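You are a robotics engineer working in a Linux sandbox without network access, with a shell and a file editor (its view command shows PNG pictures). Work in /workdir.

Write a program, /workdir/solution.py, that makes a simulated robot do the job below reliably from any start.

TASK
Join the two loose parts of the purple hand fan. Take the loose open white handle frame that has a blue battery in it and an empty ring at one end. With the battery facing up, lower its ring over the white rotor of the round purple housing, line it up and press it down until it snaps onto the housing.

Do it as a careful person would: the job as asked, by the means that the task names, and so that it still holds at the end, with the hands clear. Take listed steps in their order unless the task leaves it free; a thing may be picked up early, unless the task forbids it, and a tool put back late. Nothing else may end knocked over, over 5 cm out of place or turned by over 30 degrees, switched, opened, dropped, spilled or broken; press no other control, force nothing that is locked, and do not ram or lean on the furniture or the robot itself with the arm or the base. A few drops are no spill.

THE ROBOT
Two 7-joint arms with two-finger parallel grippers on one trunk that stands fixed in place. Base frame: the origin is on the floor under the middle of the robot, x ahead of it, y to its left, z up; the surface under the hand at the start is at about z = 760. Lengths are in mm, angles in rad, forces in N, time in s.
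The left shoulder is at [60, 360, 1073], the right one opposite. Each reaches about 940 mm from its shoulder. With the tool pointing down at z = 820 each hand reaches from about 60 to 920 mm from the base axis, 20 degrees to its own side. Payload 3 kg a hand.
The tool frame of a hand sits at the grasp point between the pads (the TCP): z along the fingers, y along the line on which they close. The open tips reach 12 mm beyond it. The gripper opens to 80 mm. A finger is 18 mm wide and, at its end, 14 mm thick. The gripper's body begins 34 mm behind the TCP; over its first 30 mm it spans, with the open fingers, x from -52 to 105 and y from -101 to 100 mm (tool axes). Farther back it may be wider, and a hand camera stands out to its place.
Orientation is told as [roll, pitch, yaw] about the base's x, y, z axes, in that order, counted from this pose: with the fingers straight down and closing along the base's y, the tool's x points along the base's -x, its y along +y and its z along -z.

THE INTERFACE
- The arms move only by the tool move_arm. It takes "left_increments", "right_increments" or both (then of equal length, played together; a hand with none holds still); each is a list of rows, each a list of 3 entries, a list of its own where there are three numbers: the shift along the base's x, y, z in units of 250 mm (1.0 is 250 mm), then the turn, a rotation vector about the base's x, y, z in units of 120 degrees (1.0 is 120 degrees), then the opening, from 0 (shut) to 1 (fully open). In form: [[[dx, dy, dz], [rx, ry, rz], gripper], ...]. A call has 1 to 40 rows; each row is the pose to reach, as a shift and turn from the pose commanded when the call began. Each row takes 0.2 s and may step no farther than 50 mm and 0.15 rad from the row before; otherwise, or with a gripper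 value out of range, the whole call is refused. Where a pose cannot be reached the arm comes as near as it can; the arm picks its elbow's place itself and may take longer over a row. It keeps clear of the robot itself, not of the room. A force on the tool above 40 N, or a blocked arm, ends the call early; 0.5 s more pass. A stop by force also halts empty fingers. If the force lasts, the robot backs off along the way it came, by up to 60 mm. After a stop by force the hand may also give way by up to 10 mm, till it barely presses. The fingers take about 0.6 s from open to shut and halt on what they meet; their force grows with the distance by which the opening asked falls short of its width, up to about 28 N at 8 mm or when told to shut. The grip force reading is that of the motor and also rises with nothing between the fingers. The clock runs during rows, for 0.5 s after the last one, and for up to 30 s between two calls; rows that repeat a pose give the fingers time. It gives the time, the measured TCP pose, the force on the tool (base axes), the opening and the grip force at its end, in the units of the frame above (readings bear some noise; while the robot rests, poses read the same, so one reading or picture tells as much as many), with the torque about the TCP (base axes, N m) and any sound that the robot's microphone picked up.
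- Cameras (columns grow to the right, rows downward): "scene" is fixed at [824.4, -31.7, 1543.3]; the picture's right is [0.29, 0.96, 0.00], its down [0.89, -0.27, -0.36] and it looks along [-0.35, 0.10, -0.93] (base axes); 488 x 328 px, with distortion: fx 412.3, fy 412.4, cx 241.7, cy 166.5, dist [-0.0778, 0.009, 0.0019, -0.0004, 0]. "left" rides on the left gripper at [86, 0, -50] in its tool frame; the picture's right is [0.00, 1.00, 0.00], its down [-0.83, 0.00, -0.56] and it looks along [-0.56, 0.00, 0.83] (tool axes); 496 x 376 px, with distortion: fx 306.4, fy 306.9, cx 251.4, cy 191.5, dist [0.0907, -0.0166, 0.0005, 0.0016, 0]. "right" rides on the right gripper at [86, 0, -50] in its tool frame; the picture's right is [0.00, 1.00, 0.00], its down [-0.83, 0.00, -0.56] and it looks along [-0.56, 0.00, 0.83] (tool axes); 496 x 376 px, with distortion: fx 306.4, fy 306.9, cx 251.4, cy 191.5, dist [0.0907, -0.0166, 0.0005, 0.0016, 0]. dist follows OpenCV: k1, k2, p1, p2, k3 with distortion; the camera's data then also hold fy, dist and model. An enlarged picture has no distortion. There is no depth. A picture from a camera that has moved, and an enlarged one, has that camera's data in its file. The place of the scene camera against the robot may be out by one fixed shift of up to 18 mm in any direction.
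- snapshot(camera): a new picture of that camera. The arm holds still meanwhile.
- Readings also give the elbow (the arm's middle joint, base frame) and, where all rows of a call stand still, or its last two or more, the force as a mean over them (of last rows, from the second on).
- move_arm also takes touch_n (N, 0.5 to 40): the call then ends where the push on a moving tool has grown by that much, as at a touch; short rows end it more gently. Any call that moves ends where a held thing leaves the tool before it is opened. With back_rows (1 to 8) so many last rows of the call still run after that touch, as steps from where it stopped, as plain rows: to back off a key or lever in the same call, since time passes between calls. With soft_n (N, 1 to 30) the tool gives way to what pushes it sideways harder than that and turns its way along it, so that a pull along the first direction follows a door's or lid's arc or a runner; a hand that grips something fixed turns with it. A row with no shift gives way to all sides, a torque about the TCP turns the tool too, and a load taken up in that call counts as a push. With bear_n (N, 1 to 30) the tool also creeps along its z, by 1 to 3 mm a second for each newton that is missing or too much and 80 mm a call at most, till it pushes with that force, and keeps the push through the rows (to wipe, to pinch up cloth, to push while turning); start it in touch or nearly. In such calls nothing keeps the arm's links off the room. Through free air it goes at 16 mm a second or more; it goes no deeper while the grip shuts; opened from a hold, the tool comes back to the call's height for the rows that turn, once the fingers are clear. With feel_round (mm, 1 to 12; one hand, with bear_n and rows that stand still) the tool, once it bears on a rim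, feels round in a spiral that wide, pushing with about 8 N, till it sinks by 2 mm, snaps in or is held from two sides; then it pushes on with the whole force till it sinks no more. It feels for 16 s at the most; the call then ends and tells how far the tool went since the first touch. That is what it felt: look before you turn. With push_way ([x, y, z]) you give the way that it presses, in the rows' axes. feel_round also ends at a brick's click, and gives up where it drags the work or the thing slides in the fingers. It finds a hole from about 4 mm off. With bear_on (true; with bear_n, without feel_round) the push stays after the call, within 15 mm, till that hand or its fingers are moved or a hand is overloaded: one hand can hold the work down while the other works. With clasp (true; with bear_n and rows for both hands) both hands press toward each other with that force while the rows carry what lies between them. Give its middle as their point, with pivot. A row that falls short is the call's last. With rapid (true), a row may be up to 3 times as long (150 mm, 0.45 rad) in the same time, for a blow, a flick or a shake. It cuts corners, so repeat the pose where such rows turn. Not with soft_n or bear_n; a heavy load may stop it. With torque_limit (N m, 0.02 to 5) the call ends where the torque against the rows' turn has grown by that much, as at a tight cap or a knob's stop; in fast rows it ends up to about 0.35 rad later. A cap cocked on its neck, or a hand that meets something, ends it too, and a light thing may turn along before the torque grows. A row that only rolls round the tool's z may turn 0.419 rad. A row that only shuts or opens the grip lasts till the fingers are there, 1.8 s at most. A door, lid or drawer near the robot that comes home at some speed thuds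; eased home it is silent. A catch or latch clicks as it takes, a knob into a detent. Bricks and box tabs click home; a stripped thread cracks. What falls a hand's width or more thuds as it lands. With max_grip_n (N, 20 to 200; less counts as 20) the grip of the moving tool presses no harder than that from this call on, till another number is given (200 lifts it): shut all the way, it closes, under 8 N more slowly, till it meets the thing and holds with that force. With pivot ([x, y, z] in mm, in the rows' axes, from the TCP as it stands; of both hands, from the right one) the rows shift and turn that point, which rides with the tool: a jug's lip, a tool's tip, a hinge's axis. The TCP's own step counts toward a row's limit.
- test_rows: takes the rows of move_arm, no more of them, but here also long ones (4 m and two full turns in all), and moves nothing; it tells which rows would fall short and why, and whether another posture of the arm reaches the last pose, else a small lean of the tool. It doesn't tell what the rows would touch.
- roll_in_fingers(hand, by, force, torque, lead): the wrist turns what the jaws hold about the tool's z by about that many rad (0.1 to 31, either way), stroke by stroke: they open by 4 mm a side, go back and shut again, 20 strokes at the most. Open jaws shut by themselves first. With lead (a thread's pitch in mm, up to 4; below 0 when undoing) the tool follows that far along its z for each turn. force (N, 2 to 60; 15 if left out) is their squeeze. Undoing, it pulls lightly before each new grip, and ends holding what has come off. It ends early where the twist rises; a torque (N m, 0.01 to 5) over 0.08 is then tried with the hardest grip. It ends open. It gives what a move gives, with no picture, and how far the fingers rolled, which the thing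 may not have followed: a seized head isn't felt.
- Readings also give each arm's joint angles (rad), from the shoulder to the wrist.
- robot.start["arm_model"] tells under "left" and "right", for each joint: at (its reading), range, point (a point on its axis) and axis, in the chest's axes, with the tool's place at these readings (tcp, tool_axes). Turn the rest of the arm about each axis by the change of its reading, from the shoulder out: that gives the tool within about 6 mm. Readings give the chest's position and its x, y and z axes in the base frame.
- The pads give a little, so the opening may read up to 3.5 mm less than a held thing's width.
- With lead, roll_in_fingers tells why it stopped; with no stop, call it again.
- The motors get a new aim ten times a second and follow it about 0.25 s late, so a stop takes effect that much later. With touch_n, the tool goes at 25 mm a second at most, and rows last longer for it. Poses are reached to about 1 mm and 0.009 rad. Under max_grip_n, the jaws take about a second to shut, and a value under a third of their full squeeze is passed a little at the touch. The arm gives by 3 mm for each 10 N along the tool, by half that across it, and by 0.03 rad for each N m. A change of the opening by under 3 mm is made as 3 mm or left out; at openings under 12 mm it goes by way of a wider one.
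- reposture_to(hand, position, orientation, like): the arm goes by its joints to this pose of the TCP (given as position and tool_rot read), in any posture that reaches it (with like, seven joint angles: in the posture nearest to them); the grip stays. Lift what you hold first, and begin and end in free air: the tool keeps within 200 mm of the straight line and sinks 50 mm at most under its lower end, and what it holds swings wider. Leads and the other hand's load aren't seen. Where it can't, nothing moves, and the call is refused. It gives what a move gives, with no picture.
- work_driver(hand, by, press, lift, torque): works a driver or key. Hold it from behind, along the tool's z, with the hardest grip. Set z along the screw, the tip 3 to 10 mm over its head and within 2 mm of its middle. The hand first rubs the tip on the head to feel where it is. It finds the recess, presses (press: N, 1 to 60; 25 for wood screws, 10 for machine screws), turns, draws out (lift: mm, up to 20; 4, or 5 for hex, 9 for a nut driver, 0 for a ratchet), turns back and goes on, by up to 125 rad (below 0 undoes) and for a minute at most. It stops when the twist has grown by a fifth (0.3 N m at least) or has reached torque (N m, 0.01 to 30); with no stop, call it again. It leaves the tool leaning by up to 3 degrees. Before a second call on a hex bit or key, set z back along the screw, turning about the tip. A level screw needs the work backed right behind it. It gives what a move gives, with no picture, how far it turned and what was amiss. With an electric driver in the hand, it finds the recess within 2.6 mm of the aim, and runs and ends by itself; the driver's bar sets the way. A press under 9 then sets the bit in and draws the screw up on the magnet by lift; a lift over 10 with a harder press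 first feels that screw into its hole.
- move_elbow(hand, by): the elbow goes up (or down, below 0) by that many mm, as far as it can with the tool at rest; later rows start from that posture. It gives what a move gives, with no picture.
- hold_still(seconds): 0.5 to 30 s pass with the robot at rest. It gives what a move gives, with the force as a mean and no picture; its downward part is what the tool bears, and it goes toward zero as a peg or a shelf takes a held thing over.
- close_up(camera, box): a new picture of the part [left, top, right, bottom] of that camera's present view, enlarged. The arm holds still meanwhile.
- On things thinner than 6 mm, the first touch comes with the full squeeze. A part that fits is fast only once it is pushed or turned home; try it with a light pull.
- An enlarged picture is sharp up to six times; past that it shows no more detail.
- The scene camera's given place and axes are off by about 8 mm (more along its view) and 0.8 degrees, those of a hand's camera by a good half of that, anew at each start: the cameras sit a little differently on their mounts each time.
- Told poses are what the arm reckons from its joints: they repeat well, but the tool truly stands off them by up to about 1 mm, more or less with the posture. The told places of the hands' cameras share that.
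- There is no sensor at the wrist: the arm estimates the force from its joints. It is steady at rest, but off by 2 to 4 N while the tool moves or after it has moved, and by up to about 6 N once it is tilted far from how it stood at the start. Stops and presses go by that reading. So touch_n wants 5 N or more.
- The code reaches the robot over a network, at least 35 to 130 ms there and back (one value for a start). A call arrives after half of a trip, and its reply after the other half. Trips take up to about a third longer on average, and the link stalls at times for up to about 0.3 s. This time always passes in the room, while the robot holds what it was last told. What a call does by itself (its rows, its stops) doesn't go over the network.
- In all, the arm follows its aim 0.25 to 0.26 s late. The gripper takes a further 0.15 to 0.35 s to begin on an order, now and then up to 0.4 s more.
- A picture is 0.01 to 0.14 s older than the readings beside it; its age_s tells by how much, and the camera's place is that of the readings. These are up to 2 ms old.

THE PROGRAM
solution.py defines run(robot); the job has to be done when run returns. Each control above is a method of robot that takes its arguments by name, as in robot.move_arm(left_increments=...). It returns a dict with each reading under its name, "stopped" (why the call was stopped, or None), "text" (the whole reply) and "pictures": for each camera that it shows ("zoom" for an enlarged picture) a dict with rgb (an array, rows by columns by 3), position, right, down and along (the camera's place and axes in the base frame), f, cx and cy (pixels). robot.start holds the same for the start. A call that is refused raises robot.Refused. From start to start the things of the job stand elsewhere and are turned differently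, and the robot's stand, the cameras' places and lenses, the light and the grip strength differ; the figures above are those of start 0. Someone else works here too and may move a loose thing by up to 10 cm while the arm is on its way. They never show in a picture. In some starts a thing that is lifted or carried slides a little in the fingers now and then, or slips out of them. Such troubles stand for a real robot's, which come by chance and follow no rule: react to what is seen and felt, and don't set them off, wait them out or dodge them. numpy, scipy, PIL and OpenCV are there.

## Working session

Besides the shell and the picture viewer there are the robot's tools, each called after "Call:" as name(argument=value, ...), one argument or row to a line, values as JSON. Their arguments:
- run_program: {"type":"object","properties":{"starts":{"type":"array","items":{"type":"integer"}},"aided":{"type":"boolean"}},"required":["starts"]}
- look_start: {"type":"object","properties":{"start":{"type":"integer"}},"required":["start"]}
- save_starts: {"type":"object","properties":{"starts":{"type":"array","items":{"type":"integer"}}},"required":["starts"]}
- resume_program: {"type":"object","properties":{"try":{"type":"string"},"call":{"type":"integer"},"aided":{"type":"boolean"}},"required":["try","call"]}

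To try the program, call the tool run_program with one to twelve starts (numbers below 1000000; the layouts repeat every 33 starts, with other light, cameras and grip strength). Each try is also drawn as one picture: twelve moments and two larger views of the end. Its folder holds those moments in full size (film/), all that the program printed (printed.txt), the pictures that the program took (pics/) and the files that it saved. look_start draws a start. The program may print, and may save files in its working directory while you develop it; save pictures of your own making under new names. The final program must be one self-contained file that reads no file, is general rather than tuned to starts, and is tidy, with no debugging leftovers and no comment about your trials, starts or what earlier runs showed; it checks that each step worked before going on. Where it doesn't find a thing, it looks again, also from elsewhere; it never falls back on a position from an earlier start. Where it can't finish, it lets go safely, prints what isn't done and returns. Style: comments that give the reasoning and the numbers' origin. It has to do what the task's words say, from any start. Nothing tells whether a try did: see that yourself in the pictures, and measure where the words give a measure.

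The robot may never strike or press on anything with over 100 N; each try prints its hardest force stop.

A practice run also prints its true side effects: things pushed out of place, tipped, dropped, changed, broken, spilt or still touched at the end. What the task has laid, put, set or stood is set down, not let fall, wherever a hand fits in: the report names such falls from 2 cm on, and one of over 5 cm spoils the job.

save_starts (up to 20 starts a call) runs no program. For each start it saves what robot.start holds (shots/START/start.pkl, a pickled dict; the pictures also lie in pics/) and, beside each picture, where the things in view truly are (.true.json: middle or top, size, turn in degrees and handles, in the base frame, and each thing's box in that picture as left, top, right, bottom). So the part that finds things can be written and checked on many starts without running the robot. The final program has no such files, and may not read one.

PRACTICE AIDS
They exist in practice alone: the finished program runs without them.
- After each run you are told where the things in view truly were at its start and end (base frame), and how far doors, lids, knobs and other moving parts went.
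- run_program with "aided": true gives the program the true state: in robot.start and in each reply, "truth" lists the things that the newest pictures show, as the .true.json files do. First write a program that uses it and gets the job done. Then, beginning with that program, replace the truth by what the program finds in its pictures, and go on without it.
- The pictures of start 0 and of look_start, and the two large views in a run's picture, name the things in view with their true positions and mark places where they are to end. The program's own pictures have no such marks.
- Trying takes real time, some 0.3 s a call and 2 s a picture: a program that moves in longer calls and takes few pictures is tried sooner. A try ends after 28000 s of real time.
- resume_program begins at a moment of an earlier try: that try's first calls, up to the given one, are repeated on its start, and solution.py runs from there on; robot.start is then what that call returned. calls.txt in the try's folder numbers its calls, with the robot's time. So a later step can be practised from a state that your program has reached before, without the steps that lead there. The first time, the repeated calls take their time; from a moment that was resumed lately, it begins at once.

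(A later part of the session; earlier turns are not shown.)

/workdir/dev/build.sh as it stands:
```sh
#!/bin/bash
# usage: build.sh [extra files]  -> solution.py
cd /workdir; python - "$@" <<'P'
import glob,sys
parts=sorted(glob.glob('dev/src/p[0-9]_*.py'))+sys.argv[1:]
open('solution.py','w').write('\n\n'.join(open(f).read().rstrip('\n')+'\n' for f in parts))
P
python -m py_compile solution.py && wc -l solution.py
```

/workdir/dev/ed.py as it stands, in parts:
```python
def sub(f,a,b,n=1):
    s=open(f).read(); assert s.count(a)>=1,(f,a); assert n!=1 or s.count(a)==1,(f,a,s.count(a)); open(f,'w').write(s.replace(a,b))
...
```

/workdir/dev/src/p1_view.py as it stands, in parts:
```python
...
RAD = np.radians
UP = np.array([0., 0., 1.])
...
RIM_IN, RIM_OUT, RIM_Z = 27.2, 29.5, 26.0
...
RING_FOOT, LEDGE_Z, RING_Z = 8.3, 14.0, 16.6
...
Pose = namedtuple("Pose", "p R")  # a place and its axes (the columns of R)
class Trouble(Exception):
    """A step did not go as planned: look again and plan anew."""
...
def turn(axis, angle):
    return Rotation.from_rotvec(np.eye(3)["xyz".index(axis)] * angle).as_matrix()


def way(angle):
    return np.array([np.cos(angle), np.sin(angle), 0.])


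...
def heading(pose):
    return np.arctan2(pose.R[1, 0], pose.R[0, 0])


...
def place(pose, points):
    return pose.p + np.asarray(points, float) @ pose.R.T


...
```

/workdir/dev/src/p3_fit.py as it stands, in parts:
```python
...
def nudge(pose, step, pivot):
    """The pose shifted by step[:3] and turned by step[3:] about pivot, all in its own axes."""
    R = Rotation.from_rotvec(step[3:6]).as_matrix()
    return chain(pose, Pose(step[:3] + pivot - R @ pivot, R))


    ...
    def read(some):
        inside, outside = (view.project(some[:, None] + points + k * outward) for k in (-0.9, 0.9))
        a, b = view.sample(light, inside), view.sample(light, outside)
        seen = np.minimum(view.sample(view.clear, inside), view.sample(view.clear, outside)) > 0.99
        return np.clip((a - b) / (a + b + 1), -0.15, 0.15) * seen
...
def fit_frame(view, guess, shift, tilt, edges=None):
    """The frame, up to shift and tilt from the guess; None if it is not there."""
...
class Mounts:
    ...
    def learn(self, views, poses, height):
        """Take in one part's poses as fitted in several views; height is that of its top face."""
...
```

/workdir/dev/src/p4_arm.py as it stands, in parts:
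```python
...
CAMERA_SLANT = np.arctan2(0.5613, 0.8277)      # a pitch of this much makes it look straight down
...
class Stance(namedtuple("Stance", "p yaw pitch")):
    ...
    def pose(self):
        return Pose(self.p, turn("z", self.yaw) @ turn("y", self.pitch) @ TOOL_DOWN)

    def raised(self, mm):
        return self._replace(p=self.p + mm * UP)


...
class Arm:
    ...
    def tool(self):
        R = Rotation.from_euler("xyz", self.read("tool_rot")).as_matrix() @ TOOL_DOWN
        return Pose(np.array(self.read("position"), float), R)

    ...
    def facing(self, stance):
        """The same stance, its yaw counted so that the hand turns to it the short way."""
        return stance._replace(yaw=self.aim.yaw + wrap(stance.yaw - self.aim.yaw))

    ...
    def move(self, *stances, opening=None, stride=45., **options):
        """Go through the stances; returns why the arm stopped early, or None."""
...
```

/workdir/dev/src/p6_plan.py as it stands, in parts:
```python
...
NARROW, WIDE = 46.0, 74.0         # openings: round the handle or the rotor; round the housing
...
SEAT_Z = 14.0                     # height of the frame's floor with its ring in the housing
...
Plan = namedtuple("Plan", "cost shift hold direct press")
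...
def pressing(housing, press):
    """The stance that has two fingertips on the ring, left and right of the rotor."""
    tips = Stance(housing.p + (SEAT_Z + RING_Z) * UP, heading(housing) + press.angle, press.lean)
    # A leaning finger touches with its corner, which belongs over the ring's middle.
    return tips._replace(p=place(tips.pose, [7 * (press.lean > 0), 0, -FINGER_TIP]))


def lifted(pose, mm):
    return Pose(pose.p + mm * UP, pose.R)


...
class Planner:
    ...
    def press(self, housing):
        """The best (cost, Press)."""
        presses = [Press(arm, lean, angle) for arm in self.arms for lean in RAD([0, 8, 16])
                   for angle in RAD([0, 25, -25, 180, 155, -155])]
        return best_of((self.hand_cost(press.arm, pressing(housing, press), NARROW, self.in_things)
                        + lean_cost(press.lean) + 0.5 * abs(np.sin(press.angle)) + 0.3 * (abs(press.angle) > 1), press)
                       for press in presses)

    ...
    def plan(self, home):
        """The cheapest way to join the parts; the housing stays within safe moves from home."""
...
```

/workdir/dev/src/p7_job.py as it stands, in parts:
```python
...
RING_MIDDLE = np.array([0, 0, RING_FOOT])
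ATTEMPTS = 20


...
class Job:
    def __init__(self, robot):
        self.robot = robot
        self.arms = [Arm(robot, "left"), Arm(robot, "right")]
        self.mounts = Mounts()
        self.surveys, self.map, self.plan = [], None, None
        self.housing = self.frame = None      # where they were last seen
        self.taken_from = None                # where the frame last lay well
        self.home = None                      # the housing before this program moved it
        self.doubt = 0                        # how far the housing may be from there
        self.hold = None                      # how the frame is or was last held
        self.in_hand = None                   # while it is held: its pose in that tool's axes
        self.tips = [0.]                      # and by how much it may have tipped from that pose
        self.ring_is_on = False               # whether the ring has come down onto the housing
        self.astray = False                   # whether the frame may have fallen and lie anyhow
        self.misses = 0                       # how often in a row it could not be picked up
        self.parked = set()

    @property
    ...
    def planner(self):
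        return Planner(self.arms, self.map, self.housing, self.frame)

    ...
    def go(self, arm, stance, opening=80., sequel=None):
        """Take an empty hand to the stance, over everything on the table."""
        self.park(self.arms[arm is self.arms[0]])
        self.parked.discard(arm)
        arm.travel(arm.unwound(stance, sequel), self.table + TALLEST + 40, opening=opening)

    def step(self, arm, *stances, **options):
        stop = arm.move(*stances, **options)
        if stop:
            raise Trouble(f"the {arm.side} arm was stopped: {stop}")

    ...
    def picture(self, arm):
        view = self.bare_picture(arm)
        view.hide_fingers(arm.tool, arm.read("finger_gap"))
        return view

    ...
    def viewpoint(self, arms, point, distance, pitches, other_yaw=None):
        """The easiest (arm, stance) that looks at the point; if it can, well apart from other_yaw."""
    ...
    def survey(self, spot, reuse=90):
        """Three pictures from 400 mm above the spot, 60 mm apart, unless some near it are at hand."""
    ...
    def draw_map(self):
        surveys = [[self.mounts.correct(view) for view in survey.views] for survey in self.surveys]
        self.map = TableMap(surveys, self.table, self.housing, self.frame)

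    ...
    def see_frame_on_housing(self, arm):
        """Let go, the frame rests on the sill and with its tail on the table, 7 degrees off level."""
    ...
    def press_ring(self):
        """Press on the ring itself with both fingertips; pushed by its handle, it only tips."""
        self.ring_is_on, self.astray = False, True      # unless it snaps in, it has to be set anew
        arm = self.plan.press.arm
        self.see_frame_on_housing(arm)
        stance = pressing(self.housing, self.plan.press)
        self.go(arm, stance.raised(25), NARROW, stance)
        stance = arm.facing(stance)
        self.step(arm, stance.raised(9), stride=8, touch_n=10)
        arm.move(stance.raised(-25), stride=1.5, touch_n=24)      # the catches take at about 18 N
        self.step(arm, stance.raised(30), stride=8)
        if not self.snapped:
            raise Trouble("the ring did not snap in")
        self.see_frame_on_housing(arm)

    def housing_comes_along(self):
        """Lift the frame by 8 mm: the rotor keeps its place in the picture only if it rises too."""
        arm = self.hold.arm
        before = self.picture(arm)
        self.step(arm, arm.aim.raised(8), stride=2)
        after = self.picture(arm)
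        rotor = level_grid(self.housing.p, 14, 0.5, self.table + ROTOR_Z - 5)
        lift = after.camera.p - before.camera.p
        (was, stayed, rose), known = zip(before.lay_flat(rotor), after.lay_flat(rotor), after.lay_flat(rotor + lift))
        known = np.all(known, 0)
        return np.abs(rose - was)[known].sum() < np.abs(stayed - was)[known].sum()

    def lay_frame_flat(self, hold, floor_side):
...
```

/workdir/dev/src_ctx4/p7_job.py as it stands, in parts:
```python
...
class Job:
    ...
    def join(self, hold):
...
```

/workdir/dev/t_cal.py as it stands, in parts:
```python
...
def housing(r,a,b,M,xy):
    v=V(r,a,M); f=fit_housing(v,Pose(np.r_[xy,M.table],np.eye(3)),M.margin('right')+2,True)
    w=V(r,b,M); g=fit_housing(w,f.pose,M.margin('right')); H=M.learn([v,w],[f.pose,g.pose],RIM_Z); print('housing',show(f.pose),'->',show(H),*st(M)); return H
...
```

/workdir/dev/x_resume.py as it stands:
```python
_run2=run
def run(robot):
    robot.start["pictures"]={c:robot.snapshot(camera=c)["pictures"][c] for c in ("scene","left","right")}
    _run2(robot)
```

Call:
resume_program(
  try="079_start255",
  call=109,
  aided=true,
)

```text
start 255: the program ran to its end; ended at 218 s after 19 calls; force stops 0; side effects: cooler was pushed out of place; frame is still touched; picture: runs/089_start255/film.png
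truly, at the start (base frame, mm): motor housing middle [805.0, -283.0, 773.0], turned -124.0 degrees; small screw middle [541.0, -480.0, 761.0], turned -159.0 degrees; driver lever middle [484.0, -550.0, 802.0], turned to -0.0 degrees (shut 0.0, open 7.0); small screw middle [539.0, -494.0, 761.0], turned 36.0 degrees; small screw middle [553.0, -498.0, 761.0], turned 115.0 degrees; small screw middle [562.0, -498.0, 761.0], turned 150.0 degrees; small screw middle [550.0, -507.0, 761.0], turned -162.0 degrees; small screw middle [559.0, -507.0, 761.0], turned 126.0 degrees; electric screwdriver middle [475.0, -546.0, 778.0], turned -116.0 degrees; square hanging loop middle [664.0, -262.0, 761.0], turned 159.0 degrees; screw tray middle [705.0, -443.0, 773.0], turned -129.0 degrees; driver bit middle [574.0, -595.0, 778.0], turned to 0.0 degrees (shut 0.0, open 360.0); motor plug middle [745.0, -271.0, 763.0], turned -136.0 degrees; screw tray middle [780.0, -396.0, 773.0], turned -131.0 degrees; motor lead middle [767.0, -266.0, 775.0]; fan rotor middle [805.0, -283.0, 793.0], turned to 0.0 degrees (shut 0.0, open 360.0)
truly, at the end (base frame, mm): motor housing middle [806.0, -286.0, 774.0], turned -130.0 degrees; battery cell middle [736.0, -240.0, 779.0], turned -123.0 degrees; handle frame middle [766.0, -258.0, 784.0], turned -122.0 degrees; motor lead middle [779.0, -263.0, 776.0]; cooling plate middle [810.0, -253.0, 770.0], turned 160.0 degrees; cooling plate lead middle [811.0, -255.0, 776.0]; square hanging loop middle [664.0, -262.0, 761.0], turned 159.0 degrees; fan rotor middle [806.0, -287.0, 794.0], turned to -42.8 degrees (shut 0.0, open 360.0); round hanging loop middle [871.0, -148.0, 769.0], turned -115.0 degrees; screw tray middle [780.0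, -396.0, 773.0], turned -131.0 degrees; screw tray middle [705.0, -443.0, 773.0], turned -129.0 degrees; handle frame middle [950.0, -185.0, 781.0], turned -115.0 degrees; rear shell middle [950.0, -185.0, 793.0], turned -115.0 degrees; cooling plate middle [984.0, -170.0, 762.0], turned -153.0 degrees; fan rotor middle [995.0, -206.0, 796.0], turned to -0.0 degrees (shut 0.0, open 360.0); hand fan middle [997.0, -207.0, 776.0], turned -115.0 degrees
truly, parts that move: driver lever turns from 0 (shut) to 7 (open) degrees: -0 at the start, -0 to -0 on the way, -0 at the end; driver bit turns from 0 (shut) to 360 (open) degrees: 0 at the start, 0 to 0 on the way, 0 at the end; fan rotor turns from 0 (shut) to 360 (open) degrees: 0 at the start, -0.3 to 1.6 on the way, 1.3 at the end; fan button slides from 0 (shut) to 1 (open) mm: -0 at the start, -0 to -0 on the way, -0 at the end; fan rotor turns from 0 (shut) to 360 (open) degrees: 1.3 at the start, 1.3 to 1.3 on the way, 1.3 at the end; fan rotor turns from 0 (shut) to 360 (open) degrees: -0 at the start, -0 to -0 on the way, -0 at the end; fan rotor turns from 0 (shut) to 360 (open) degrees: -0.1 at the start, -0.1 to -0.1 on the way, -0.1 at the end; fan rotor turns from 0 (shut) to 360 (open) degrees: -12.1 at the start, -12.1 to -12.1 on the way, -12.1 at the end
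h[809, -285, 773]/-127/0 f[766, -258, 782]/-122/8 p[818, -245, 768]/-175/43 [ 739.6 -241.2  777.5] [148.19683156  13.80830942] 33.2
0 [-0.2 -0.1  8.1] rose 31.47284 stayed 37.04891 0.4312096029547553 [1.8, -0.9, -1.4] h[808, -285, 777]/-128/8 f[766, -258, 790]/-122/8 p[818, -243, 769]/-175/56
1 [ 0.1 -0.2  8.1] rose 47.182858 stayed 47.959904 0.49061249615266234 [0.4, -0.9, -2.9] h[807, -284, 781]/-126/17 f[766, -258, 798]/-122/8 p[818, -244, 768]/-176/45
2 [-0.1 -0.5  8.1] rose 25.978718 stayed 32.22012 0.5614035087719298 [0.7, -0.5, -0.1] h[804, -284, 785]/-131/28 f[767, -258, 806]/-122/8 p[813, -247, 769]/163/53
3 [0.  0.3 7.6] rose 16.967186 stayed 21.757545 0.6297322253000923 [-0.1, -2.5, -2.9] h[802, -284, 791]/-131/31 f[766, -258, 814]/-122/8 p[810, -252, 773]/160/86
h[806, -286, 774]/-130/2 f[766, -258, 784]/-122/10 p[810, -253, 770]/160/83
```

```bash
cd /workdir; sed -n 74,100p runs/078_start245/calls.txt | tr '\n' ';'; echo; cat runs/078_start252/printed.txt; cat runs/078_start252/calls.txt | sed -n 70,135p | tr '\n' ';'; grep -l ALONG runs/*/log.txt | head -20; grep ALONG runs/*/log.txt | head -30
```

```text
74 164.2 s move_arm;75 164.2 s snapshot;76 166.1 s move_arm;77 167.5 s move_arm;78 171.8 s move_arm;79 173.4 s move_arm;80 174.8 s move_arm;81 176.8 s move_arm;82 176.9 s snapshot;83 178.0 s move_arm;84 178.1 s snapshot;85 179.4 s move_arm;86 179.4 s snapshot;87 181.3 s move_arm;88 181.4 s snapshot;89 186.0 s move_arm;90 188.9 s move_arm;91 190.9 s move_arm;92 191.0 s snapshot;93 192.5 s move_arm;94 192.6 s snapshot;95 195.4 s move_arm;96 201.6 s move_arm;97 202.9 s move_arm;98 205.9 s move_arm;99 207.9 s move_arm;100 209.6 s move_arm;
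Trouble: the right arm was stopped: stopped in row 6 (right hand): the held thing left the tool; the commanded pose is now the measured one.
Trouble: the ring did not snap in.
The frame is snapped onto the housing.
70 159.0 s move_arm;71 159.1 s snapshot;72 161.4 s move_arm;73 161.5 s close_up;74 166.4 s move_arm;75 169.0 s move_arm;76 169.1 s close_up;77 171.9 s move_arm;78 172.0 s snapshot;79 173.3 s move_arm;80 173.4 s snapshot;81 174.7 s move_arm;82 174.8 s snapshot;83 180.8 s move_arm;84 180.9 s snapshot;85 182.2 s move_arm;86 182.3 s snapshot;87 183.5 s move_arm;88 183.6 s snapshot;89 191.6 s move_arm;90 193.1 s move_elbow;91 193.2 s snapshot;92 194.8 s move_arm;93 195.8 s move_arm;94 197.6 s move_arm;95 199.5 s move_arm;96 203.8 s move_arm;97 203.9 s snapshot;98 205.2 s move_arm;99 206.9 s move_arm;100 208.1 s move_arm;101 209.1 s move_arm;102 210.9 s move_arm;103 211.0 s snapshot;104 213.0 s move_arm;105 214.8 s move_arm;106 216.6 s move_arm;107 216.7 s snapshot;108 221.6 s move_arm;109 225.4 s move_arm;110 225.5 s snapshot;111 231.6 s move_arm;112 235.2 s move_arm;113 236.7 s move_arm;114 240.3 s move_arm;115 241.8 s move_arm;116 243.2 s move_arm;117 245.3 s move_arm;118 245.4 s snapshot;119 246.8 s move_arm;120 246.9 s snapshot;121 248.2 s move_arm;122 248.3 s snapshot;123 250.1 s move_arm;124 250.2 s snapshot;125 254.7 s move_arm;126 257.6 s move_arm;127 259.6 s move_arm;128 259.7 s snapshot;129 261.3 s move_arm;130 261.4 s snapshot;131 264.2 s move_arm;132 269.6 s move_arm;133 272.6 s move_arm;134 274.6 s move_arm;135 276.4 s move_arm;runs/030_start11/log.txt
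runs/030_start27/log.txt
runs/030_start9/log.txt
runs/031_start11/log.txt
runs/031_start27/log.txt
runs/031_start32/log.txt
runs/031_start7/log.txt
runs/031_start9/log.txt
runs/030_start11/log.txt:  ALONG False
runs/030_start27/log.txt:  ALONG False
runs/030_start9/log.txt:  ALONG True
runs/030_start9/log.txt:  ALONG False
runs/031_start11/log.txt:  ALONG False
runs/031_start27/log.txt:  ALONG False
runs/031_start27/log.txt:  ALONG False
runs/031_start32/log.txt:  ALONG False
runs/031_start7/log.txt:  ALONG False
runs/031_start9/log.txt:  ALONG False
```

Call:
resume_program(
  try="078_start245",
  call=91,
  aided=true,
)

```text
start 245: the program ran to its end; ended at 202 s after 19 calls; force stops 0; side effects: frame is still touched; frame does not stay where it was left; picture: runs/090_start245/film.png
truly, at the start (base frame, mm): motor housing middle [853.0, -266.0, 773.0], turned -25.0 degrees; small screw middle [515.0, -414.0, 761.0], turned 16.0 degrees; square hanging loop middle [629.0, -226.0, 761.0], turned 159.0 degrees; small screw middle [521.0, -438.0, 761.0], turned 36.0 degrees; battery cell middle [768.0, 38.0, 772.0], turned -135.0 degrees; small screw middle [505.0, -445.0, 761.0], turned -159.0 degrees; small screw middle [529.0, -442.0, 761.0], turned -109.0 degrees; small screw middle [525.0, -444.0, 761.0], turned -123.0 degrees; small screw middle [518.0, -451.0, 761.0], turned -118.0 degrees; small screw middle [523.0, -453.0, 761.0], turned 50.0 degrees; small screw middle [530.0, -451.0, 761.0], turned 71.0 degrees; small screw middle [504.0, -459.0, 761.0], turned 36.0 degrees; small screw middle [536.0, -452.0, 761.0], turned 28.0 degrees; small screw middle [527.0, -458.0, 761.0], turned -23.0 degrees; small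 screw middle [518.0, -462.0, 761.0], turned 115.0 degrees; small screw middle [537.0, -458.0, 761.0], turned 142.0 degrees
truly, at the end (base frame, mm): motor housing middle [854.0, -249.0, 773.0], turned -2.0 degrees; battery cell middle [849.0, -335.0, 779.0], turned -6.0 degrees; handle frame middle [851.0, -301.0, 783.0], turned -4.0 degrees; motor lead middle [853.0, -288.0, 770.0]; fan button middle [870.0, -288.0, 783.0], slid to -0.0 (shut 0.0, open 1.0); cooling plate middle [816.0, -266.0, 762.0], turned -80.0 degrees; fan rotor middle [854.0, -249.0, 793.0], turned to -10.9 degrees (shut 0.0, open 360.0); screw tray middle [745.0, -360.0, 773.0], turned -131.0 degrees; rear shell middle [978.0, -412.0, 779.0], turned -135.0 degrees; screw tray middle [670.0, -408.0, 773.0], turned -129.0 degrees; rear shell middle [914.0, -149.0, 793.0], turned -115.0 degrees; handle frame middle [914.0, -149.0, 781.0], turned -115.0 degrees; fan rotor middle [960.0, -171.0, 796.0], turned to -0.0 degrees (shut 0.0, open 360.0); hand fan middle [962.0, -172.0, 776.0], turned -115.0 degrees; round hanging loop middle [835.0, -112.0, 769.0], turned -115.0 degrees; cooling plate middle [949.0, -134.0, 762.0], turned -153.0 degrees
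truly, parts that move: fan rotor turns from 0 (shut) to 360 (open) degrees: 1.1 at the start, 1.1 to 1.1 on the way, 1.1 at the end; fan rotor turns from 0 (shut) to 360 (open) degrees: -0 at the start, -0 to -0 on the way, -0 at the end; fan rotor turns from 0 (shut) to 360 (open) degrees: -10.1 at the start, -10.9 to -10.1 on the way, -10.9 at the end; fan rotor turns from 0 (shut) to 360 (open) degrees: -10.1 at the start, -10.9 to -10.1 on the way, -10.9 at the end; fan button slides from 0 (shut) to 1 (open) mm: -0 at the start, -0 to -0 on the way, -0 at the end; fan rotor turns from 0 (shut) to 360 (open) degrees: -10.1 at the start, -10.1 to -10.1 on the way, -10.1 at the end
h[855, -249, 775]/-1/4 f[851, -301, 781]/-4/8 p[816, -266, 762]/-80/0 [ 848.1 -331.8  777.8] [-94.88181087  13.9801702 ] 33.2
0 [-0.1 -0.2  7.8] rose 35.556725 stayed 33.07289 0.4078177900892582 [-0.8, -2.1, -0.1] h[854, -249, 773]/-2/0 f[851, -301, 789]/-4/8 p[816, -266, 762]/-80/0
1 [0.  0.1 8.1] rose 20.43715 stayed 8.32022 0.4527546937519237 [-2.5, -1.5, -2.3] h[854, -249, 773]/-2/0 f[851, -301, 797]/-4/8 p[816, -266, 762]/-80/0
2 [0.4 0.6 8. ] rose 21.358797 stayed 13.378697 0.510310864881502 [0.6, 0.0, -2.8] h[854, -249, 773]/-2/0 f[851, -301, 805]/-4/8 p[816, -266, 762]/-80/0
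3 [0.1 0.1 7.9] rose 20.980747 stayed 14.709561 0.5860264696829793 [-0.8, 1.4, -2.0] h[854, -249, 773]/-2/0 f[851, -301, 813]/-4/8 p[816, -266, 762]/-80/0
h[854, -249, 773]/-2/1 f[851, -301, 783]/-4/8 p[816, -266, 762]/-80/0
```

Call:
resume_program(
  try="078_start252",
  call=127,
  aided=true,
)

```text
start 252: the program ran to its end; ended at 271 s after 19 calls; force stops 0; side effects: frame is still touched; picture: runs/091_start252/film.png
truly, at the start (base frame, mm): motor housing middle [817.0, -214.0, 773.0], turned -113.0 degrees; small screw middle [515.0, -414.0, 761.0], turned 16.0 degrees; small screw middle [521.0, -438.0, 761.0], turned 36.0 degrees; small screw middle [529.0, -442.0, 761.0], turned -109.0 degrees; small screw middle [525.0, -444.0, 761.0], turned -123.0 degrees; small screw middle [505.0, -445.0, 761.0], turned -159.0 degrees; small screw middle [530.0, -451.0, 761.0], turned 71.0 degrees; small screw middle [536.0, -452.0, 761.0], turned 28.0 degrees; small screw middle [518.0, -451.0, 761.0], turned -118.0 degrees; small screw middle [523.0, -453.0, 761.0], turned 50.0 degrees; small screw middle [537.0, -458.0, 761.0], turned 142.0 degrees; small screw middle [527.0, -458.0, 761.0], turned -23.0 degrees; small screw middle [544.0, -457.0, 761.0], turned -67.0 degrees; small screw middle [504.0, -459.0, 761.0], turned 36.0 degrees; small screw middle [518.0, -462.0, 761.0], turned 115.0 degrees; small screw middle [527.0, -463.0, 761.0], turned 150.0 degrees
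truly, at the end (base frame, mm): motor housing middle [812.0, -225.0, 773.0], turned -130.0 degrees; battery cell middle [740.0, -174.0, 778.0], turned -125.0 degrees; handle frame middle [768.0, -194.0, 783.0], turned -125.0 degrees; motor plug middle [755.0, -216.0, 764.0], turned -138.0 degrees; fan button middle [770.0, -216.0, 783.0], slid to -0.0 (shut 0.0, open 1.0); motor lead middle [779.0, -209.0, 769.0]; cooling plate middle [818.0, -183.0, 762.0], turned -157.0 degrees; fan rotor middle [812.0, -225.0, 793.0], turned to -5.9 degrees (shut 0.0, open 360.0); round hanging loop middle [835.0, -112.0, 769.0], turned -115.0 degrees; handle frame middle [914.0, -149.0, 781.0], turned -115.0 degrees; screw tray middle [745.0, -360.0, 773.0], turned -131.0 degrees; rear shell middle [914.0, -149.0, 793.0], turned -115.0 degrees; cooling plate middle [949.0, -134.0, 762.0], turned -153.0 degrees; fan rotor middle [960.0, -171.0, 796.0], turned to -0.0 degrees (shut 0.0, open 360.0); hand fan middle [962.0, -172.0, 776.0], turned -115.0 degrees; screw tray middle [670.0, -408.0, 773.0], turned -129.0 degrees
truly, parts that move: fan rotor turns from 0 (shut) to 360 (open) degrees: 0 at the start, 0 to 0 on the way, 0 at the end; fan rotor turns from 0 (shut) to 360 (open) degrees: -0 at the start, -0 to -0 on the way, -0 at the end; driver bit turns from 0 (shut) to 360 (open) degrees: 0 at the start, 0 to 0 on the way, 0 at the end; driver lever turns from 0 (shut) to 7 (open) degrees: -0 at the start, -0 to -0 on the way, -0 at the end; fan rotor turns from 0 (shut) to 360 (open) degrees: 0 at the start, 0 to 0 on the way, 0 at the end; long carton flap turns from 0 (shut) to 180 (open) degrees: 215.6 at the start, 215.6 to 215.6 on the way, 215.6 at the end; fan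 rotor turns from 0 (shut) to 360 (open) degrees: -5.5 at the start, -5.9 to -5.5 on the way, -5.9 at the end; fan rotor turns from 0 (shut) to 360 (open) degrees: -5.5 at the start, -6.3 to -5.5 on the way, -6.3 at the end
h[813, -225, 773]/-130/0 f[769, -194, 783]/-125/9 p[818, -183, 762]/-157/0 [ 742.4 -175.9  778. ] [144.57285501  14.03752665] 33.0
0 [-0.1  0.   7.9] rose 22.39515 stayed 8.970752 0.28285626346568177 [-1.4, 0.3, -3.0] h[813, -225, 773]/-130/0 f[769, -194, 791]/-125/9 p[818, -183, 762]/-157/0
1 [0.  0.  8.3] rose 21.804289 stayed 15.195821 0.34010464758387193 [-0.6, 0.6, -2.4] h[813, -225, 773]/-130/0 f[769, -194, 799]/-125/9 p[818, -183, 762]/-157/0
2 [ 0.  -0.1  8.1] rose 18.54506 stayed 13.519199 0.4059710680209295 [-1.2, 0.5, -1.9] h[813, -225, 773]/-130/0 f[769, -194, 807]/-125/9 p[818, -183, 762]/-157/0
3 [-0.3  0.3  7.9] rose 34.159966 stayed 29.919752 0.47645429362880887 [-0.8, 0.7, -1.1] h[813, -225, 773]/-130/0 f[768, -194, 815]/-125/9 p[818, -183, 762]/-157/0
h[812, -225, 773]/-130/0 f[768, -194, 783]/-125/9 p[818, -183, 762]/-157/0
```

```bash
cd /workdir; ls runs/079_start255; python - <<'E'
import re,glob,numpy as np
out=[]
for f in sorted(glob.glob('runs/*/log.txt')):
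    L=open(f).read().split('\n')
    pat=re.compile(r"(motor|handl)\[([^\]]*)\]/([-\d.]+)/([-\d.]+)")
    def get(l):
        d={m[0]:(np.array(eval(m[1])),float(m[2]),float(m[3])) for m in pat.findall(l)}
        return d if len(d)==2 else None
    for i,l in enumerate(L):
        if l.startswith('press_ring'):
            rest=L[i:i+16]
            ds=[(get(x),'snap' in x) for x in rest if get(x)]
            if ds:
                w=lambda d:(d['handl'][1]-d['motor'][1]+180)%360-180
                out.append((f.split('/')[1],w(ds[0][0]),w(ds[-1][0]),any('snap' in x for x in rest)))
for o in out[-90:]: print(*o,end=' | ')
a=np.array([o[1] for o in out if abs(o[1])<10]); print(); print(len(a),a.mean(),a.std(),np.unique(a,return_counts=True))
E
```

```text
calls.txt
film
film.png
pics
printed.txt
solution.py
027_start19 -1.0 3.0 True | 027_start22 1.0 0.0 True | 027_start23 0.0 0.0 True | 027_start24 0.0 0.0 True | 027_start28 0.0 -1.0 True | 027_start30 0.0 0.0 True | 027_start31 2.0 2.0 True | 027_start32 -53.0 -54.0 True | 028_start24 -1.0 -1.0 True | 028_start25 0.0 0.0 True | 028_start26 137.0 137.0 True | 028_start27 0.0 -1.0 True | 028_start29 0.0 -1.0 True | 028_start32 -52.0 -53.0 True | 029_start66 0.0 0.0 True | 029_start67 0.0 1.0 True | 029_start68 1.0 0.0 True | 029_start69 -1.0 -2.0 True | 029_start70 0.0 1.0 True | 029_start71 0.0 -1.0 True | 029_start72 1.0 0.0 True | 029_start73 0.0 -1.0 True | 029_start74 0.0 0.0 True | 029_start75 -1.0 -1.0 True | 029_start76 -1.0 0.0 True | 029_start77 0.0 1.0 True | 030_start11 -1.0 0.0 True | 030_start20 -1.0 9.0 True | 030_start23 0.0 -1.0 True | 030_start27 -1.0 -3.0 False | 030_start27 0.0 -2.0 True | 030_start29 0.0 1.0 True | 030_start5 0.0 -1.0 True | 030_start7 0.0 -2.0 False | 030_start7 5.0 5.0 False | 030_start7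 3.0 2.0 True | 030_start8 2.0 2.0 True | 030_start9 6.0 6.0 False | 030_start9 -2.0 -2.0 False | 030_start9 0.0 -1.0 True | 031_start11 -1.0 0.0 True | 031_start20 -1.0 10.0 True | 031_start23 -1.0 -1.0 True | 031_start27 1.0 1.0 True | 031_start32 -57.0 0.0 False | 031_start32 -57.0 -57.0 False | 031_start43 1.0 0.0 True | 031_start53 0.0 4.0 True | 031_start60 1.0 0.0 True | 031_start7 0.0 2.0 False | 031_start7 1.0 1.0 True | 031_start9 5.0 5.0 False | 031_start9 1.0 2.0 True | 032_start78 0.0 -1.0 True | 032_start80 0.0 -1.0 True | 032_start81 2.0 1.0 True | 032_start82 1.0 1.0 True | 032_start83 1.0 1.0 True | 032_start84 1.0 0.0 True | 032_start85 -1.0 -1.0 True | 032_start86 0.0 0.0 True | 032_start87 1.0 1.0 True | 032_start88 0.0 1.0 True | 032_start89 0.0 0.0 True | 036_start17 0.0 -1.0 True | 036_start23 0.0 -1.0 True | 036_start9 1.0 -1.0 True | 037_start17 0.0 0.0 True | 037_start22 0.0 2.0 True | 037_start23 1.0 -1.0 True | 037_start56 0.0 0.0 True | 038_start17 -1.0 -1.0 True | 038_start23 -1.0 -3.0 True | 038_start50 -1.0 -2.0 True | 038_start56 0.0 1.0 True | 049_start101 -1.0 -2.0 True | 049_start113 1.0 1.0 True | 049_start68 0.0 0.0 True | 051_start134 0.0 -1.0 True | 051_start2 -1.0 0.0 True | 051_start35 -1.0 -1.0 True | 063_start0 1.0 1.0 True | 063_start122 -1.0 0.0 True | 063_start155 0.0 0.0 True | 063_start23 0.0 0.0 True | 063_start99 1.0 1.0 True | 074_start237 0.0 0.0 True | 075_start237 150.0 3.0 True | 076_start237 0.0 147.0 True | 077_start237 1.0 1.0 True | 
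108 0.18518518518518517 1.2333945040997565 (array([-2., -1.,  0.,  1.,  2.,  3.,  5.,  6.]), array([ 2, 26, 49, 23,  4,  1,  2,  1]))
```

```bash
cd /workdir && cat dev/ed.py; grep -n "class Mounts" -A75 dev/src/p3_fit.py dev/src/p1_view.py | cut -d- -f3- | head -110; grep -n "def fit_frame" -A32 dev/src/p3_fit.py; grep -n "def hide_frame" -A14 dev/src/p1_view.py
```

```text
def sub(f,a,b,n=1):
    s=open(f).read(); assert s.count(a)>=1,(f,a); assert n!=1 or s.count(a)==1,(f,a,s.count(a)); open(f,'w').write(s.replace(a,b))
def cut(f,a,b,new=''):
    s=open(f).read(); i=s.index(a); j=s.index(b,i); open(f,'w').write(s[:i]+new+s[j:])
V,C,F,A,M,P,J=['/workdir/dev/src/'+n for n in 'p1_view.py p2_coarse.py p3_fit.py p4_arm.py p5_map.py p6_plan.py p7_job.py'.split()]
X,D='/workdir/dev/x_exp.py','/workdir/dev/x_debug.py'
dev/src/p3_fit.py:195:class Mounts:
    """How the hand cameras truly sit and how high the table is, from all sightings so far.

    A part that stands still must come out at one place from every side. That is linear in the
    cameras' small shifts and turns, the table's height and the places of the parts.
    """

    def __init__(self):
        self.offsets = {"left": np.zeros(6), "right": np.zeros(6)}
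        self.table = TABLE_Z
        self.sightings = []

    def true_camera(self, view):
        return nudge(view.told, self.offsets[view.side], np.zeros(3))

    def correct(self, view):
        view.camera = self.true_camera(view)
        return view

    def knows(self, side):
        return any(seen[0][0] == side for seen in self.sightings)

    def margin(self, side):
        """How far off a part may seem in this hand's pictures: three times the told error at first."""
        return 7 if self.knows(side) else 15

    def learn(self, views, poses, height):
        """Take in one part's poses as fitted in several views; height is that of its top face."""
        self.sightings.append([(view.side, view.told, place(inverse(view.camera), pose.p + height * UP), height)
                               for view, pose in zip(views, poses)])
        n = 13 + 2 * len(self.sightings)
        # Told errors of a hand camera: about 4.5 mm, more along its view, and 0.45 degrees.
        errors = [3.5, 3.5, 5.5, 0.005, 0.005, 0.005]
        rows = [np.eye(13, n) / np.r_[errors, errors, 1.][:, None]]
        values = [np.zeros(13)]
        for k, seen in enumerate(self.sightings):
            for side, told, point, top in seen:
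                row = np.zeros((3, n))
                at = 6 * (side == "right")
                row[:, at:at + 6] = np.hstack([-np.eye(3), np.cross(np.eye(3), point)])
                row[:, [13 + 2 * k, 14 + 2 * k, 12]] = told.R.T
                # Distance comes from apparent size and is less sure than direction.
                distance = np.linalg.norm(point)
                ray = np.outer(point, point) / distance ** 2
                weight = (np.eye(3) - ray) / 0.4 + ray / (0.3 + 0.004 * distance)
                rows.append(weight @ row)
                values.append(weight @ (point + (told.p - (TABLE_Z + top) * UP) @ told.R))
        rows, values = np.vstack(rows), np.concatenate(values)
        solution = np.linalg.lstsq(rows, values, rcond=None)[0]
        if np.abs(rows @ solution - values)[-3 * len(views):].max() > 5:
            self.sightings.pop()
            raise Trouble("a part moved between two pictures")
        self.offsets = {"left": solution[:6], "right": solution[6:12]}
        self.table = TABLE_Z + solution[12]
        yaws = np.array([heading(chain(chain(self.true_camera(view), inverse(view.camera)), pose))
                         for view, pose in zip(views, poses)])
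        return Pose(np.r_[solution[-2:], self.table], turn("z", np.angle(np.exp(1j * yaws).sum())))
173:def fit_frame(view, guess, shift, tilt, edges=None):
174-    """The frame, up to shift and tilt from the guess; None if it is not there."""
175-    if edges is None:
176-        # The ledge round the ring is its outline, except where its side faces the camera.
177-        sight = unit(place(inverse(guess), view.camera.p))
178-        edges = np.concatenate([FRAME_EDGES, LEDGE_EDGES[LEDGE_EDGES[:, 1] @ sight < 0.2]])
179-    pose = search_pose(view, edges, guess, (shift + 2, shift + 2, shift, 0, tilt, RAD(3)))
180-    fit = fit_pose(view, edges, pose, (shift, shift, shift, 0.003 + tilt / 2, 0.003 + tilt, 0.05), guess)
181-    return fit if fit.share > 0.5 and fit.count > 80 else None
182-
183-
184-def fit_held_frame(view, guess):
185-    """The ring in front of the camera. The jaws let it slide and tip, but not roll or swing."""
186-    spread = (5, 3, 5, 0.01, 0.1, 0.01)
187-    fit = fit_pose(view, RING_EDGES, guess, spread)
188-    for spans in ((4, 3, 4, 0, RAD(3), 0), (12, 1, 24, 0, RAD(21), 0)):
189-        if fit.share < 0.75:
190-            other = fit_pose(view, RING_EDGES, search_pose(view, RING_EDGES, guess, spans), spread)
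191-            fit = max(fit, other, key=lambda f: f.share * f.count)
192-    return fit if fit.share > 0.45 and fit.count > 55 else None      # the rotor may hide half of it
193-
194-
195-class Mounts:
196-    """How the hand cameras truly sit and how high the table is, from all sightings so far.
197-
198-    A part that stands still must come out at one place from every side. That is linear in the
199-    cameras' small shifts and turns, the table's height and the places of the parts.
200-    """
201-
202-    def __init__(self):
203-        self.offsets = {"left": np.zeros(6), "right": np.zeros(6)}
204-        self.table = TABLE_Z
205-        self.sightings = []
152:    def hide_frame(self, frame):
153-        def disc(r, heights):
154-            return self.outline(place(frame, np.concatenate([circle(r, z) for z in heights])))
155-        hole = disc(RING_IN - 0.5, [RING_FOOT]) & disc(RING_IN - 0.5, [RING_Z])
156-        self.clear[disc(RING_OUT + 0.6, [RING_FOOT, RING_Z]) & ~hole] = 0
157-        self.clear[self.outline(place(frame, block([20, TAIL], [-18, 18], [0, WALL_Z])))] = 0
158-
159-
160-def level_grid(middle, half, cell, z):
161-    """Points of a level rectangle; rows go along y, columns along x."""
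162-    half = np.broadcast_to(half, 2)
163-    x, y = np.meshgrid(*(m + np.arange(-h, h + cell / 2, cell) for m, h in zip(middle, half)))
164-    return np.stack([x, y, np.full_like(x, z)], -1)
165-
166-
```

```bash
cd /workdir && rm -rf dev/src_ctx14a && cp -r dev/src dev/src_ctx14a && python - <<'E'
exec(open('dev/ed.py').read())
sub(J,'''        self.see_frame_on_housing(arm)
        stance = pressing(self.housing, self.plan.press)
        self.go(arm, stance.raised(25), NARROW, stance)
        stance = arm.facing(stance)
        self.step(arm, stance.raised(9), stride=8, touch_n=10)
        arm.move(stance.raised(-25), stride=1.5, touch_n=24)      # the catches take at about 18 N
        self.step(arm, stance.raised(30), stride=8)
        if not self.snapped:
            raise Trouble("the ring did not snap in")
        self.see_frame_on_housing(arm)
''','''        self.see_frame_on_housing(arm)
        # A handle that is wedged askew in the notch comes a little straighter with each press.
        for _ in range(PRESSES):
            stance = pressing(self.housing, self.plan.press)
            self.go(arm, stance.raised(25), NARROW, stance)
            stance = arm.facing(stance)
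            self.step(arm, stance.raised(9), stride=8, touch_n=10)
            arm.move(stance.raised(-25), stride=1.5, touch_n=24)      # the catches take at about 18 N
            self.step(arm, stance.raised(30), stride=8)
            self.see_frame_on_housing(arm)
            if self.snapped:
                return
            print("No snap was heard at this press.")
        raise Trouble("the ring did not snap in")
''')
sub(J,'ATTEMPTS = 20\n','ATTEMPTS, PRESSES = 20, 5\n')
sub(J,'''        self.parked = set()
''','''        self.tugs = 0                         # how often it was lifted with its ring in the housing
        self.parked = set()
''')
sub(J,'''        return np.abs(rose - was)[known].sum() < np.abs(stayed - was)[known].sum()
''','''        # A housing that hangs on by one side rises only half as far and fits neither case well.
        # The first two times, such a doubtful picture counts as rising.
        self.tugs += 1
        caution = 1.4 if self.tugs <= 2 else 1
        return np.abs(rose - was)[known].sum() < caution * np.abs(stayed - was)[known].sum()
''')
E
cat > dev/x_press3.py <<'E'
# harness: calibrate the pressing hand on the seated frame, then go on with the real job from the press
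def _tr(robot,arm):
    T={}
    for t in robot.snapshot(camera=arm.side).get('truth') or []:
        if t['name'] in ('motor housing','handle frame','cooling plate') and np.linalg.norm((np.array(t['centre'])-arm.tool.p)[:2])<130: T[t['name'].split()[1][0]]=(np.array(t['centre']),t['yaw'],t['tilt'])
    return T
def _st(T): return ' '.join(f'{k}{v[0].astype(int).tolist()}/{v[1]:.0f}/{v[2]}' for k,v in T.items())
_init=Job.__init__
def _init2(job,robot):
    _init(job,robot)
    arm=min(job.arms,key=lambda a:a.tool.p[2]); job.parked={a for a in job.arms if a is not arm}
    T=_tr(robot,arm); print(_st(T))
    c,yaw,tilt=T['f']; ring=c-51.5*way(RAD(yaw-90))*np.cos(RAD(tilt))
    job.housing=job.home=Pose(np.r_[ring[:2],760.],turn('z',RAD(yaw-90)))
    guess=nudge(lifted(job.housing,SEAT_Z),np.array([0,0,0,0,RAD(7),0]),np.array([RIM_OUT,0,0]))
    views,poses=[],[];y=None
    for k in range(2):
        _,s=job.viewpoint([arm],place(guess,[20,0,RING_Z]),170,[CAMERA_SLANT,RAD(20)],y); y=s.yaw
        job.go(arm,s); v=job.picture(arm); fit=fit_frame(v,guess,12,RAD(4)); views.append(v); poses.append(Pose(place(fit.pose,[0,0,RING_Z])-RING_Z*UP,fit.pose.R))
    job.mounts.learn(views,poses,RING_Z+SEAT_Z+3.5)
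    print(job.mounts.offsets[arm.side].round(3),job.table)
    job.frame=job.taken_from=guess
    job.survey(job.housing.p); job.draw_map()
    job.plan=Plan(0,None,None,True,job.planner().press(job.housing)[1]); job.ring_is_on=True
    print(job.plan.press.arm.side,job.plan.press[1:])
Job.__init__=_init2
_see=Job.see_frame_on_housing
def _see2(job,arm):
    _see(job,arm); print('  seen',job.housing.p.round(1),round(np.degrees(heading(job.housing))+90,1),_st(_tr(job.robot,arm)))
Job.see_frame_on_housing=_see2
E
dev/build.sh dev/x_debug.py dev/x_press3.py dev/x_resume.py
```

```text
1843 solution.py
```

Call:
resume_program(
  try="079_start255",
  call=98,
  aided=true,
)

```text
start 255: the program ran to its end; ended at 391 s after 99 calls; force stops 0; side effects: none; picture: runs/092_start255/film.png
truly, at the start (base frame, mm): motor housing middle [805.0, -283.0, 773.0], turned -124.0 degrees; small screw middle [541.0, -480.0, 761.0], turned -159.0 degrees; driver lever middle [484.0, -550.0, 802.0], turned to -0.0 degrees (shut 0.0, open 7.0); small screw middle [539.0, -494.0, 761.0], turned 36.0 degrees; small screw middle [553.0, -498.0, 761.0], turned 115.0 degrees; small screw middle [562.0, -498.0, 761.0], turned 150.0 degrees; small screw middle [550.0, -507.0, 761.0], turned -162.0 degrees; small screw middle [559.0, -507.0, 761.0], turned 126.0 degrees; electric screwdriver middle [475.0, -546.0, 778.0], turned -116.0 degrees; square hanging loop middle [664.0, -262.0, 761.0], turned 159.0 degrees; screw tray middle [705.0, -443.0, 773.0], turned -129.0 degrees; driver bit middle [574.0, -595.0, 778.0], turned to 0.0 degrees (shut 0.0, open 360.0); motor plug middle [745.0, -271.0, 763.0], turned -136.0 degrees; screw tray middle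 [780.0, -396.0, 773.0], turned -131.0 degrees; motor lead middle [767.0, -266.0, 775.0]; fan rotor middle [805.0, -283.0, 793.0], turned to 0.0 degrees (shut 0.0, open 360.0)
truly, at the end (base frame, mm): motor housing middle [810.0, -284.0, 776.0], turned -126.0 degrees; driver lever middle [484.0, -550.0, 802.0], turned to -0.0 degrees (shut 0.0, open 7.0); driver bit middle [574.0, -595.0, 778.0], turned to 0.0 degrees (shut 0.0, open 360.0); small screw middle [591.0, -524.0, 761.0], turned -149.0 degrees; small screw middle [567.0, -507.0, 761.0], turned -166.0 degrees; small screw middle [559.0, -507.0, 761.0], turned 126.0 degrees; small screw middle [597.0, -507.0, 761.0], turned -124.0 degrees; small screw middle [581.0, -504.0, 761.0], turned 81.0 degrees; electric screwdriver middle [475.0, -546.0, 778.0], turned -116.0 degrees; small screw middle [561.0, -501.0, 761.0], turned -26.0 degrees; small screw middle [550.0, -507.0, 761.0], turned -162.0 degrees; small screw middle [562.0, -498.0, 761.0], turned 150.0 degrees; small screw middle [573.0, -494.0, 761.0], turned 142.0 degrees; small screw middle [562.0, -494.0, 761.0], turned -23.0 degrees; small screw middle [553.0, -498.0, 761.0], turned 115.0 degrees; small screw middle [587.0, -492.0, 761.0], turned -94.0 degrees
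truly, parts that move: driver lever turns from 0 (shut) to 7 (open) degrees: -0 at the start, -0 to -0 on the way, -0 at the end; driver bit turns from 0 (shut) to 360 (open) degrees: 0 at the start, 0 to 0 on the way, 0 at the end; fan rotor turns from 0 (shut) to 360 (open) degrees: 0 at the start, -0.3 to 1.6 on the way, 0.8 at the end; fan button slides from 0 (shut) to 1 (open) mm: -0 at the start, -0 to -0 on the way, -0 at the end; fan rotor turns from 0 (shut) to 360 (open) degrees: 1.4 at the start, 1.4 to 1.4 on the way, 1.4 at the end; fan rotor turns from 0 (shut) to 360 (open) degrees: -0 at the start, -0 to -0 on the way, -0 at the end; fan rotor turns from 0 (shut) to 360 (open) degrees: 1.3 at the start, 0.7 to 1.3 on the way, 0.7 at the end; fan rotor turns from 0 (shut) to 360 (open) degrees: 0.8 at the start, 0.8 to 0.8 on the way, 0.8 at the end
h[809, -285, 773]/-127/0 p[818, -245, 768]/-175/43 f[766, -258, 782]/-122/8
[-7.04  3.09 17.33 -0.   -0.   -0.  ] 760.5696243298312
right (np.float64(0.0), np.float64(0.0))
  seen [ 806.3 -282.5  760.6] 238.2 h[809, -285, 773]/-127/0 f[766, -258, 782]/-122/8 p[818, -245, 768]/-175/43
  seen [ 810.2 -285.7  760.6] 236.7 h[810, -285, 773]/-126/0
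No snap was heard at this press.
  seen [ 809.9 -282.   760.6] 237.5 h[810, -285, 773]/-126/0 f[768, -257, 781]/-124/8 p[820, -245, 762]/-180/0
No snap was heard at this press.
  seen [ 811.4 -285.5  760.6] 235.9 h[811, -285, 773]/-126/0
No snap was heard at this press.
  seen [ 812.1 -285.8  760.6] 235.9 h[812, -285, 773]/-126/0
No snap was heard at this press.
  seen [ 812.4 -285.2  760.6] 235.9 h[812, -285, 773]/-126/0
No snap was heard at this press.
Trouble: the ring did not snap in.
  seen [ 811.4 -281.4  760.6] 238.1 h[811, -285, 773]/-126/0 f[769, -257, 781]/-124/8 p[818, -245, 762]/176/0
  seen [ 809.6 -279.7  760.6] 238.8 h[810, -284, 776]/-126/7 f[767, -255, 781]/-124/7 p[818, -245, 763]/175/4
The frame is snapped onto the housing.
```

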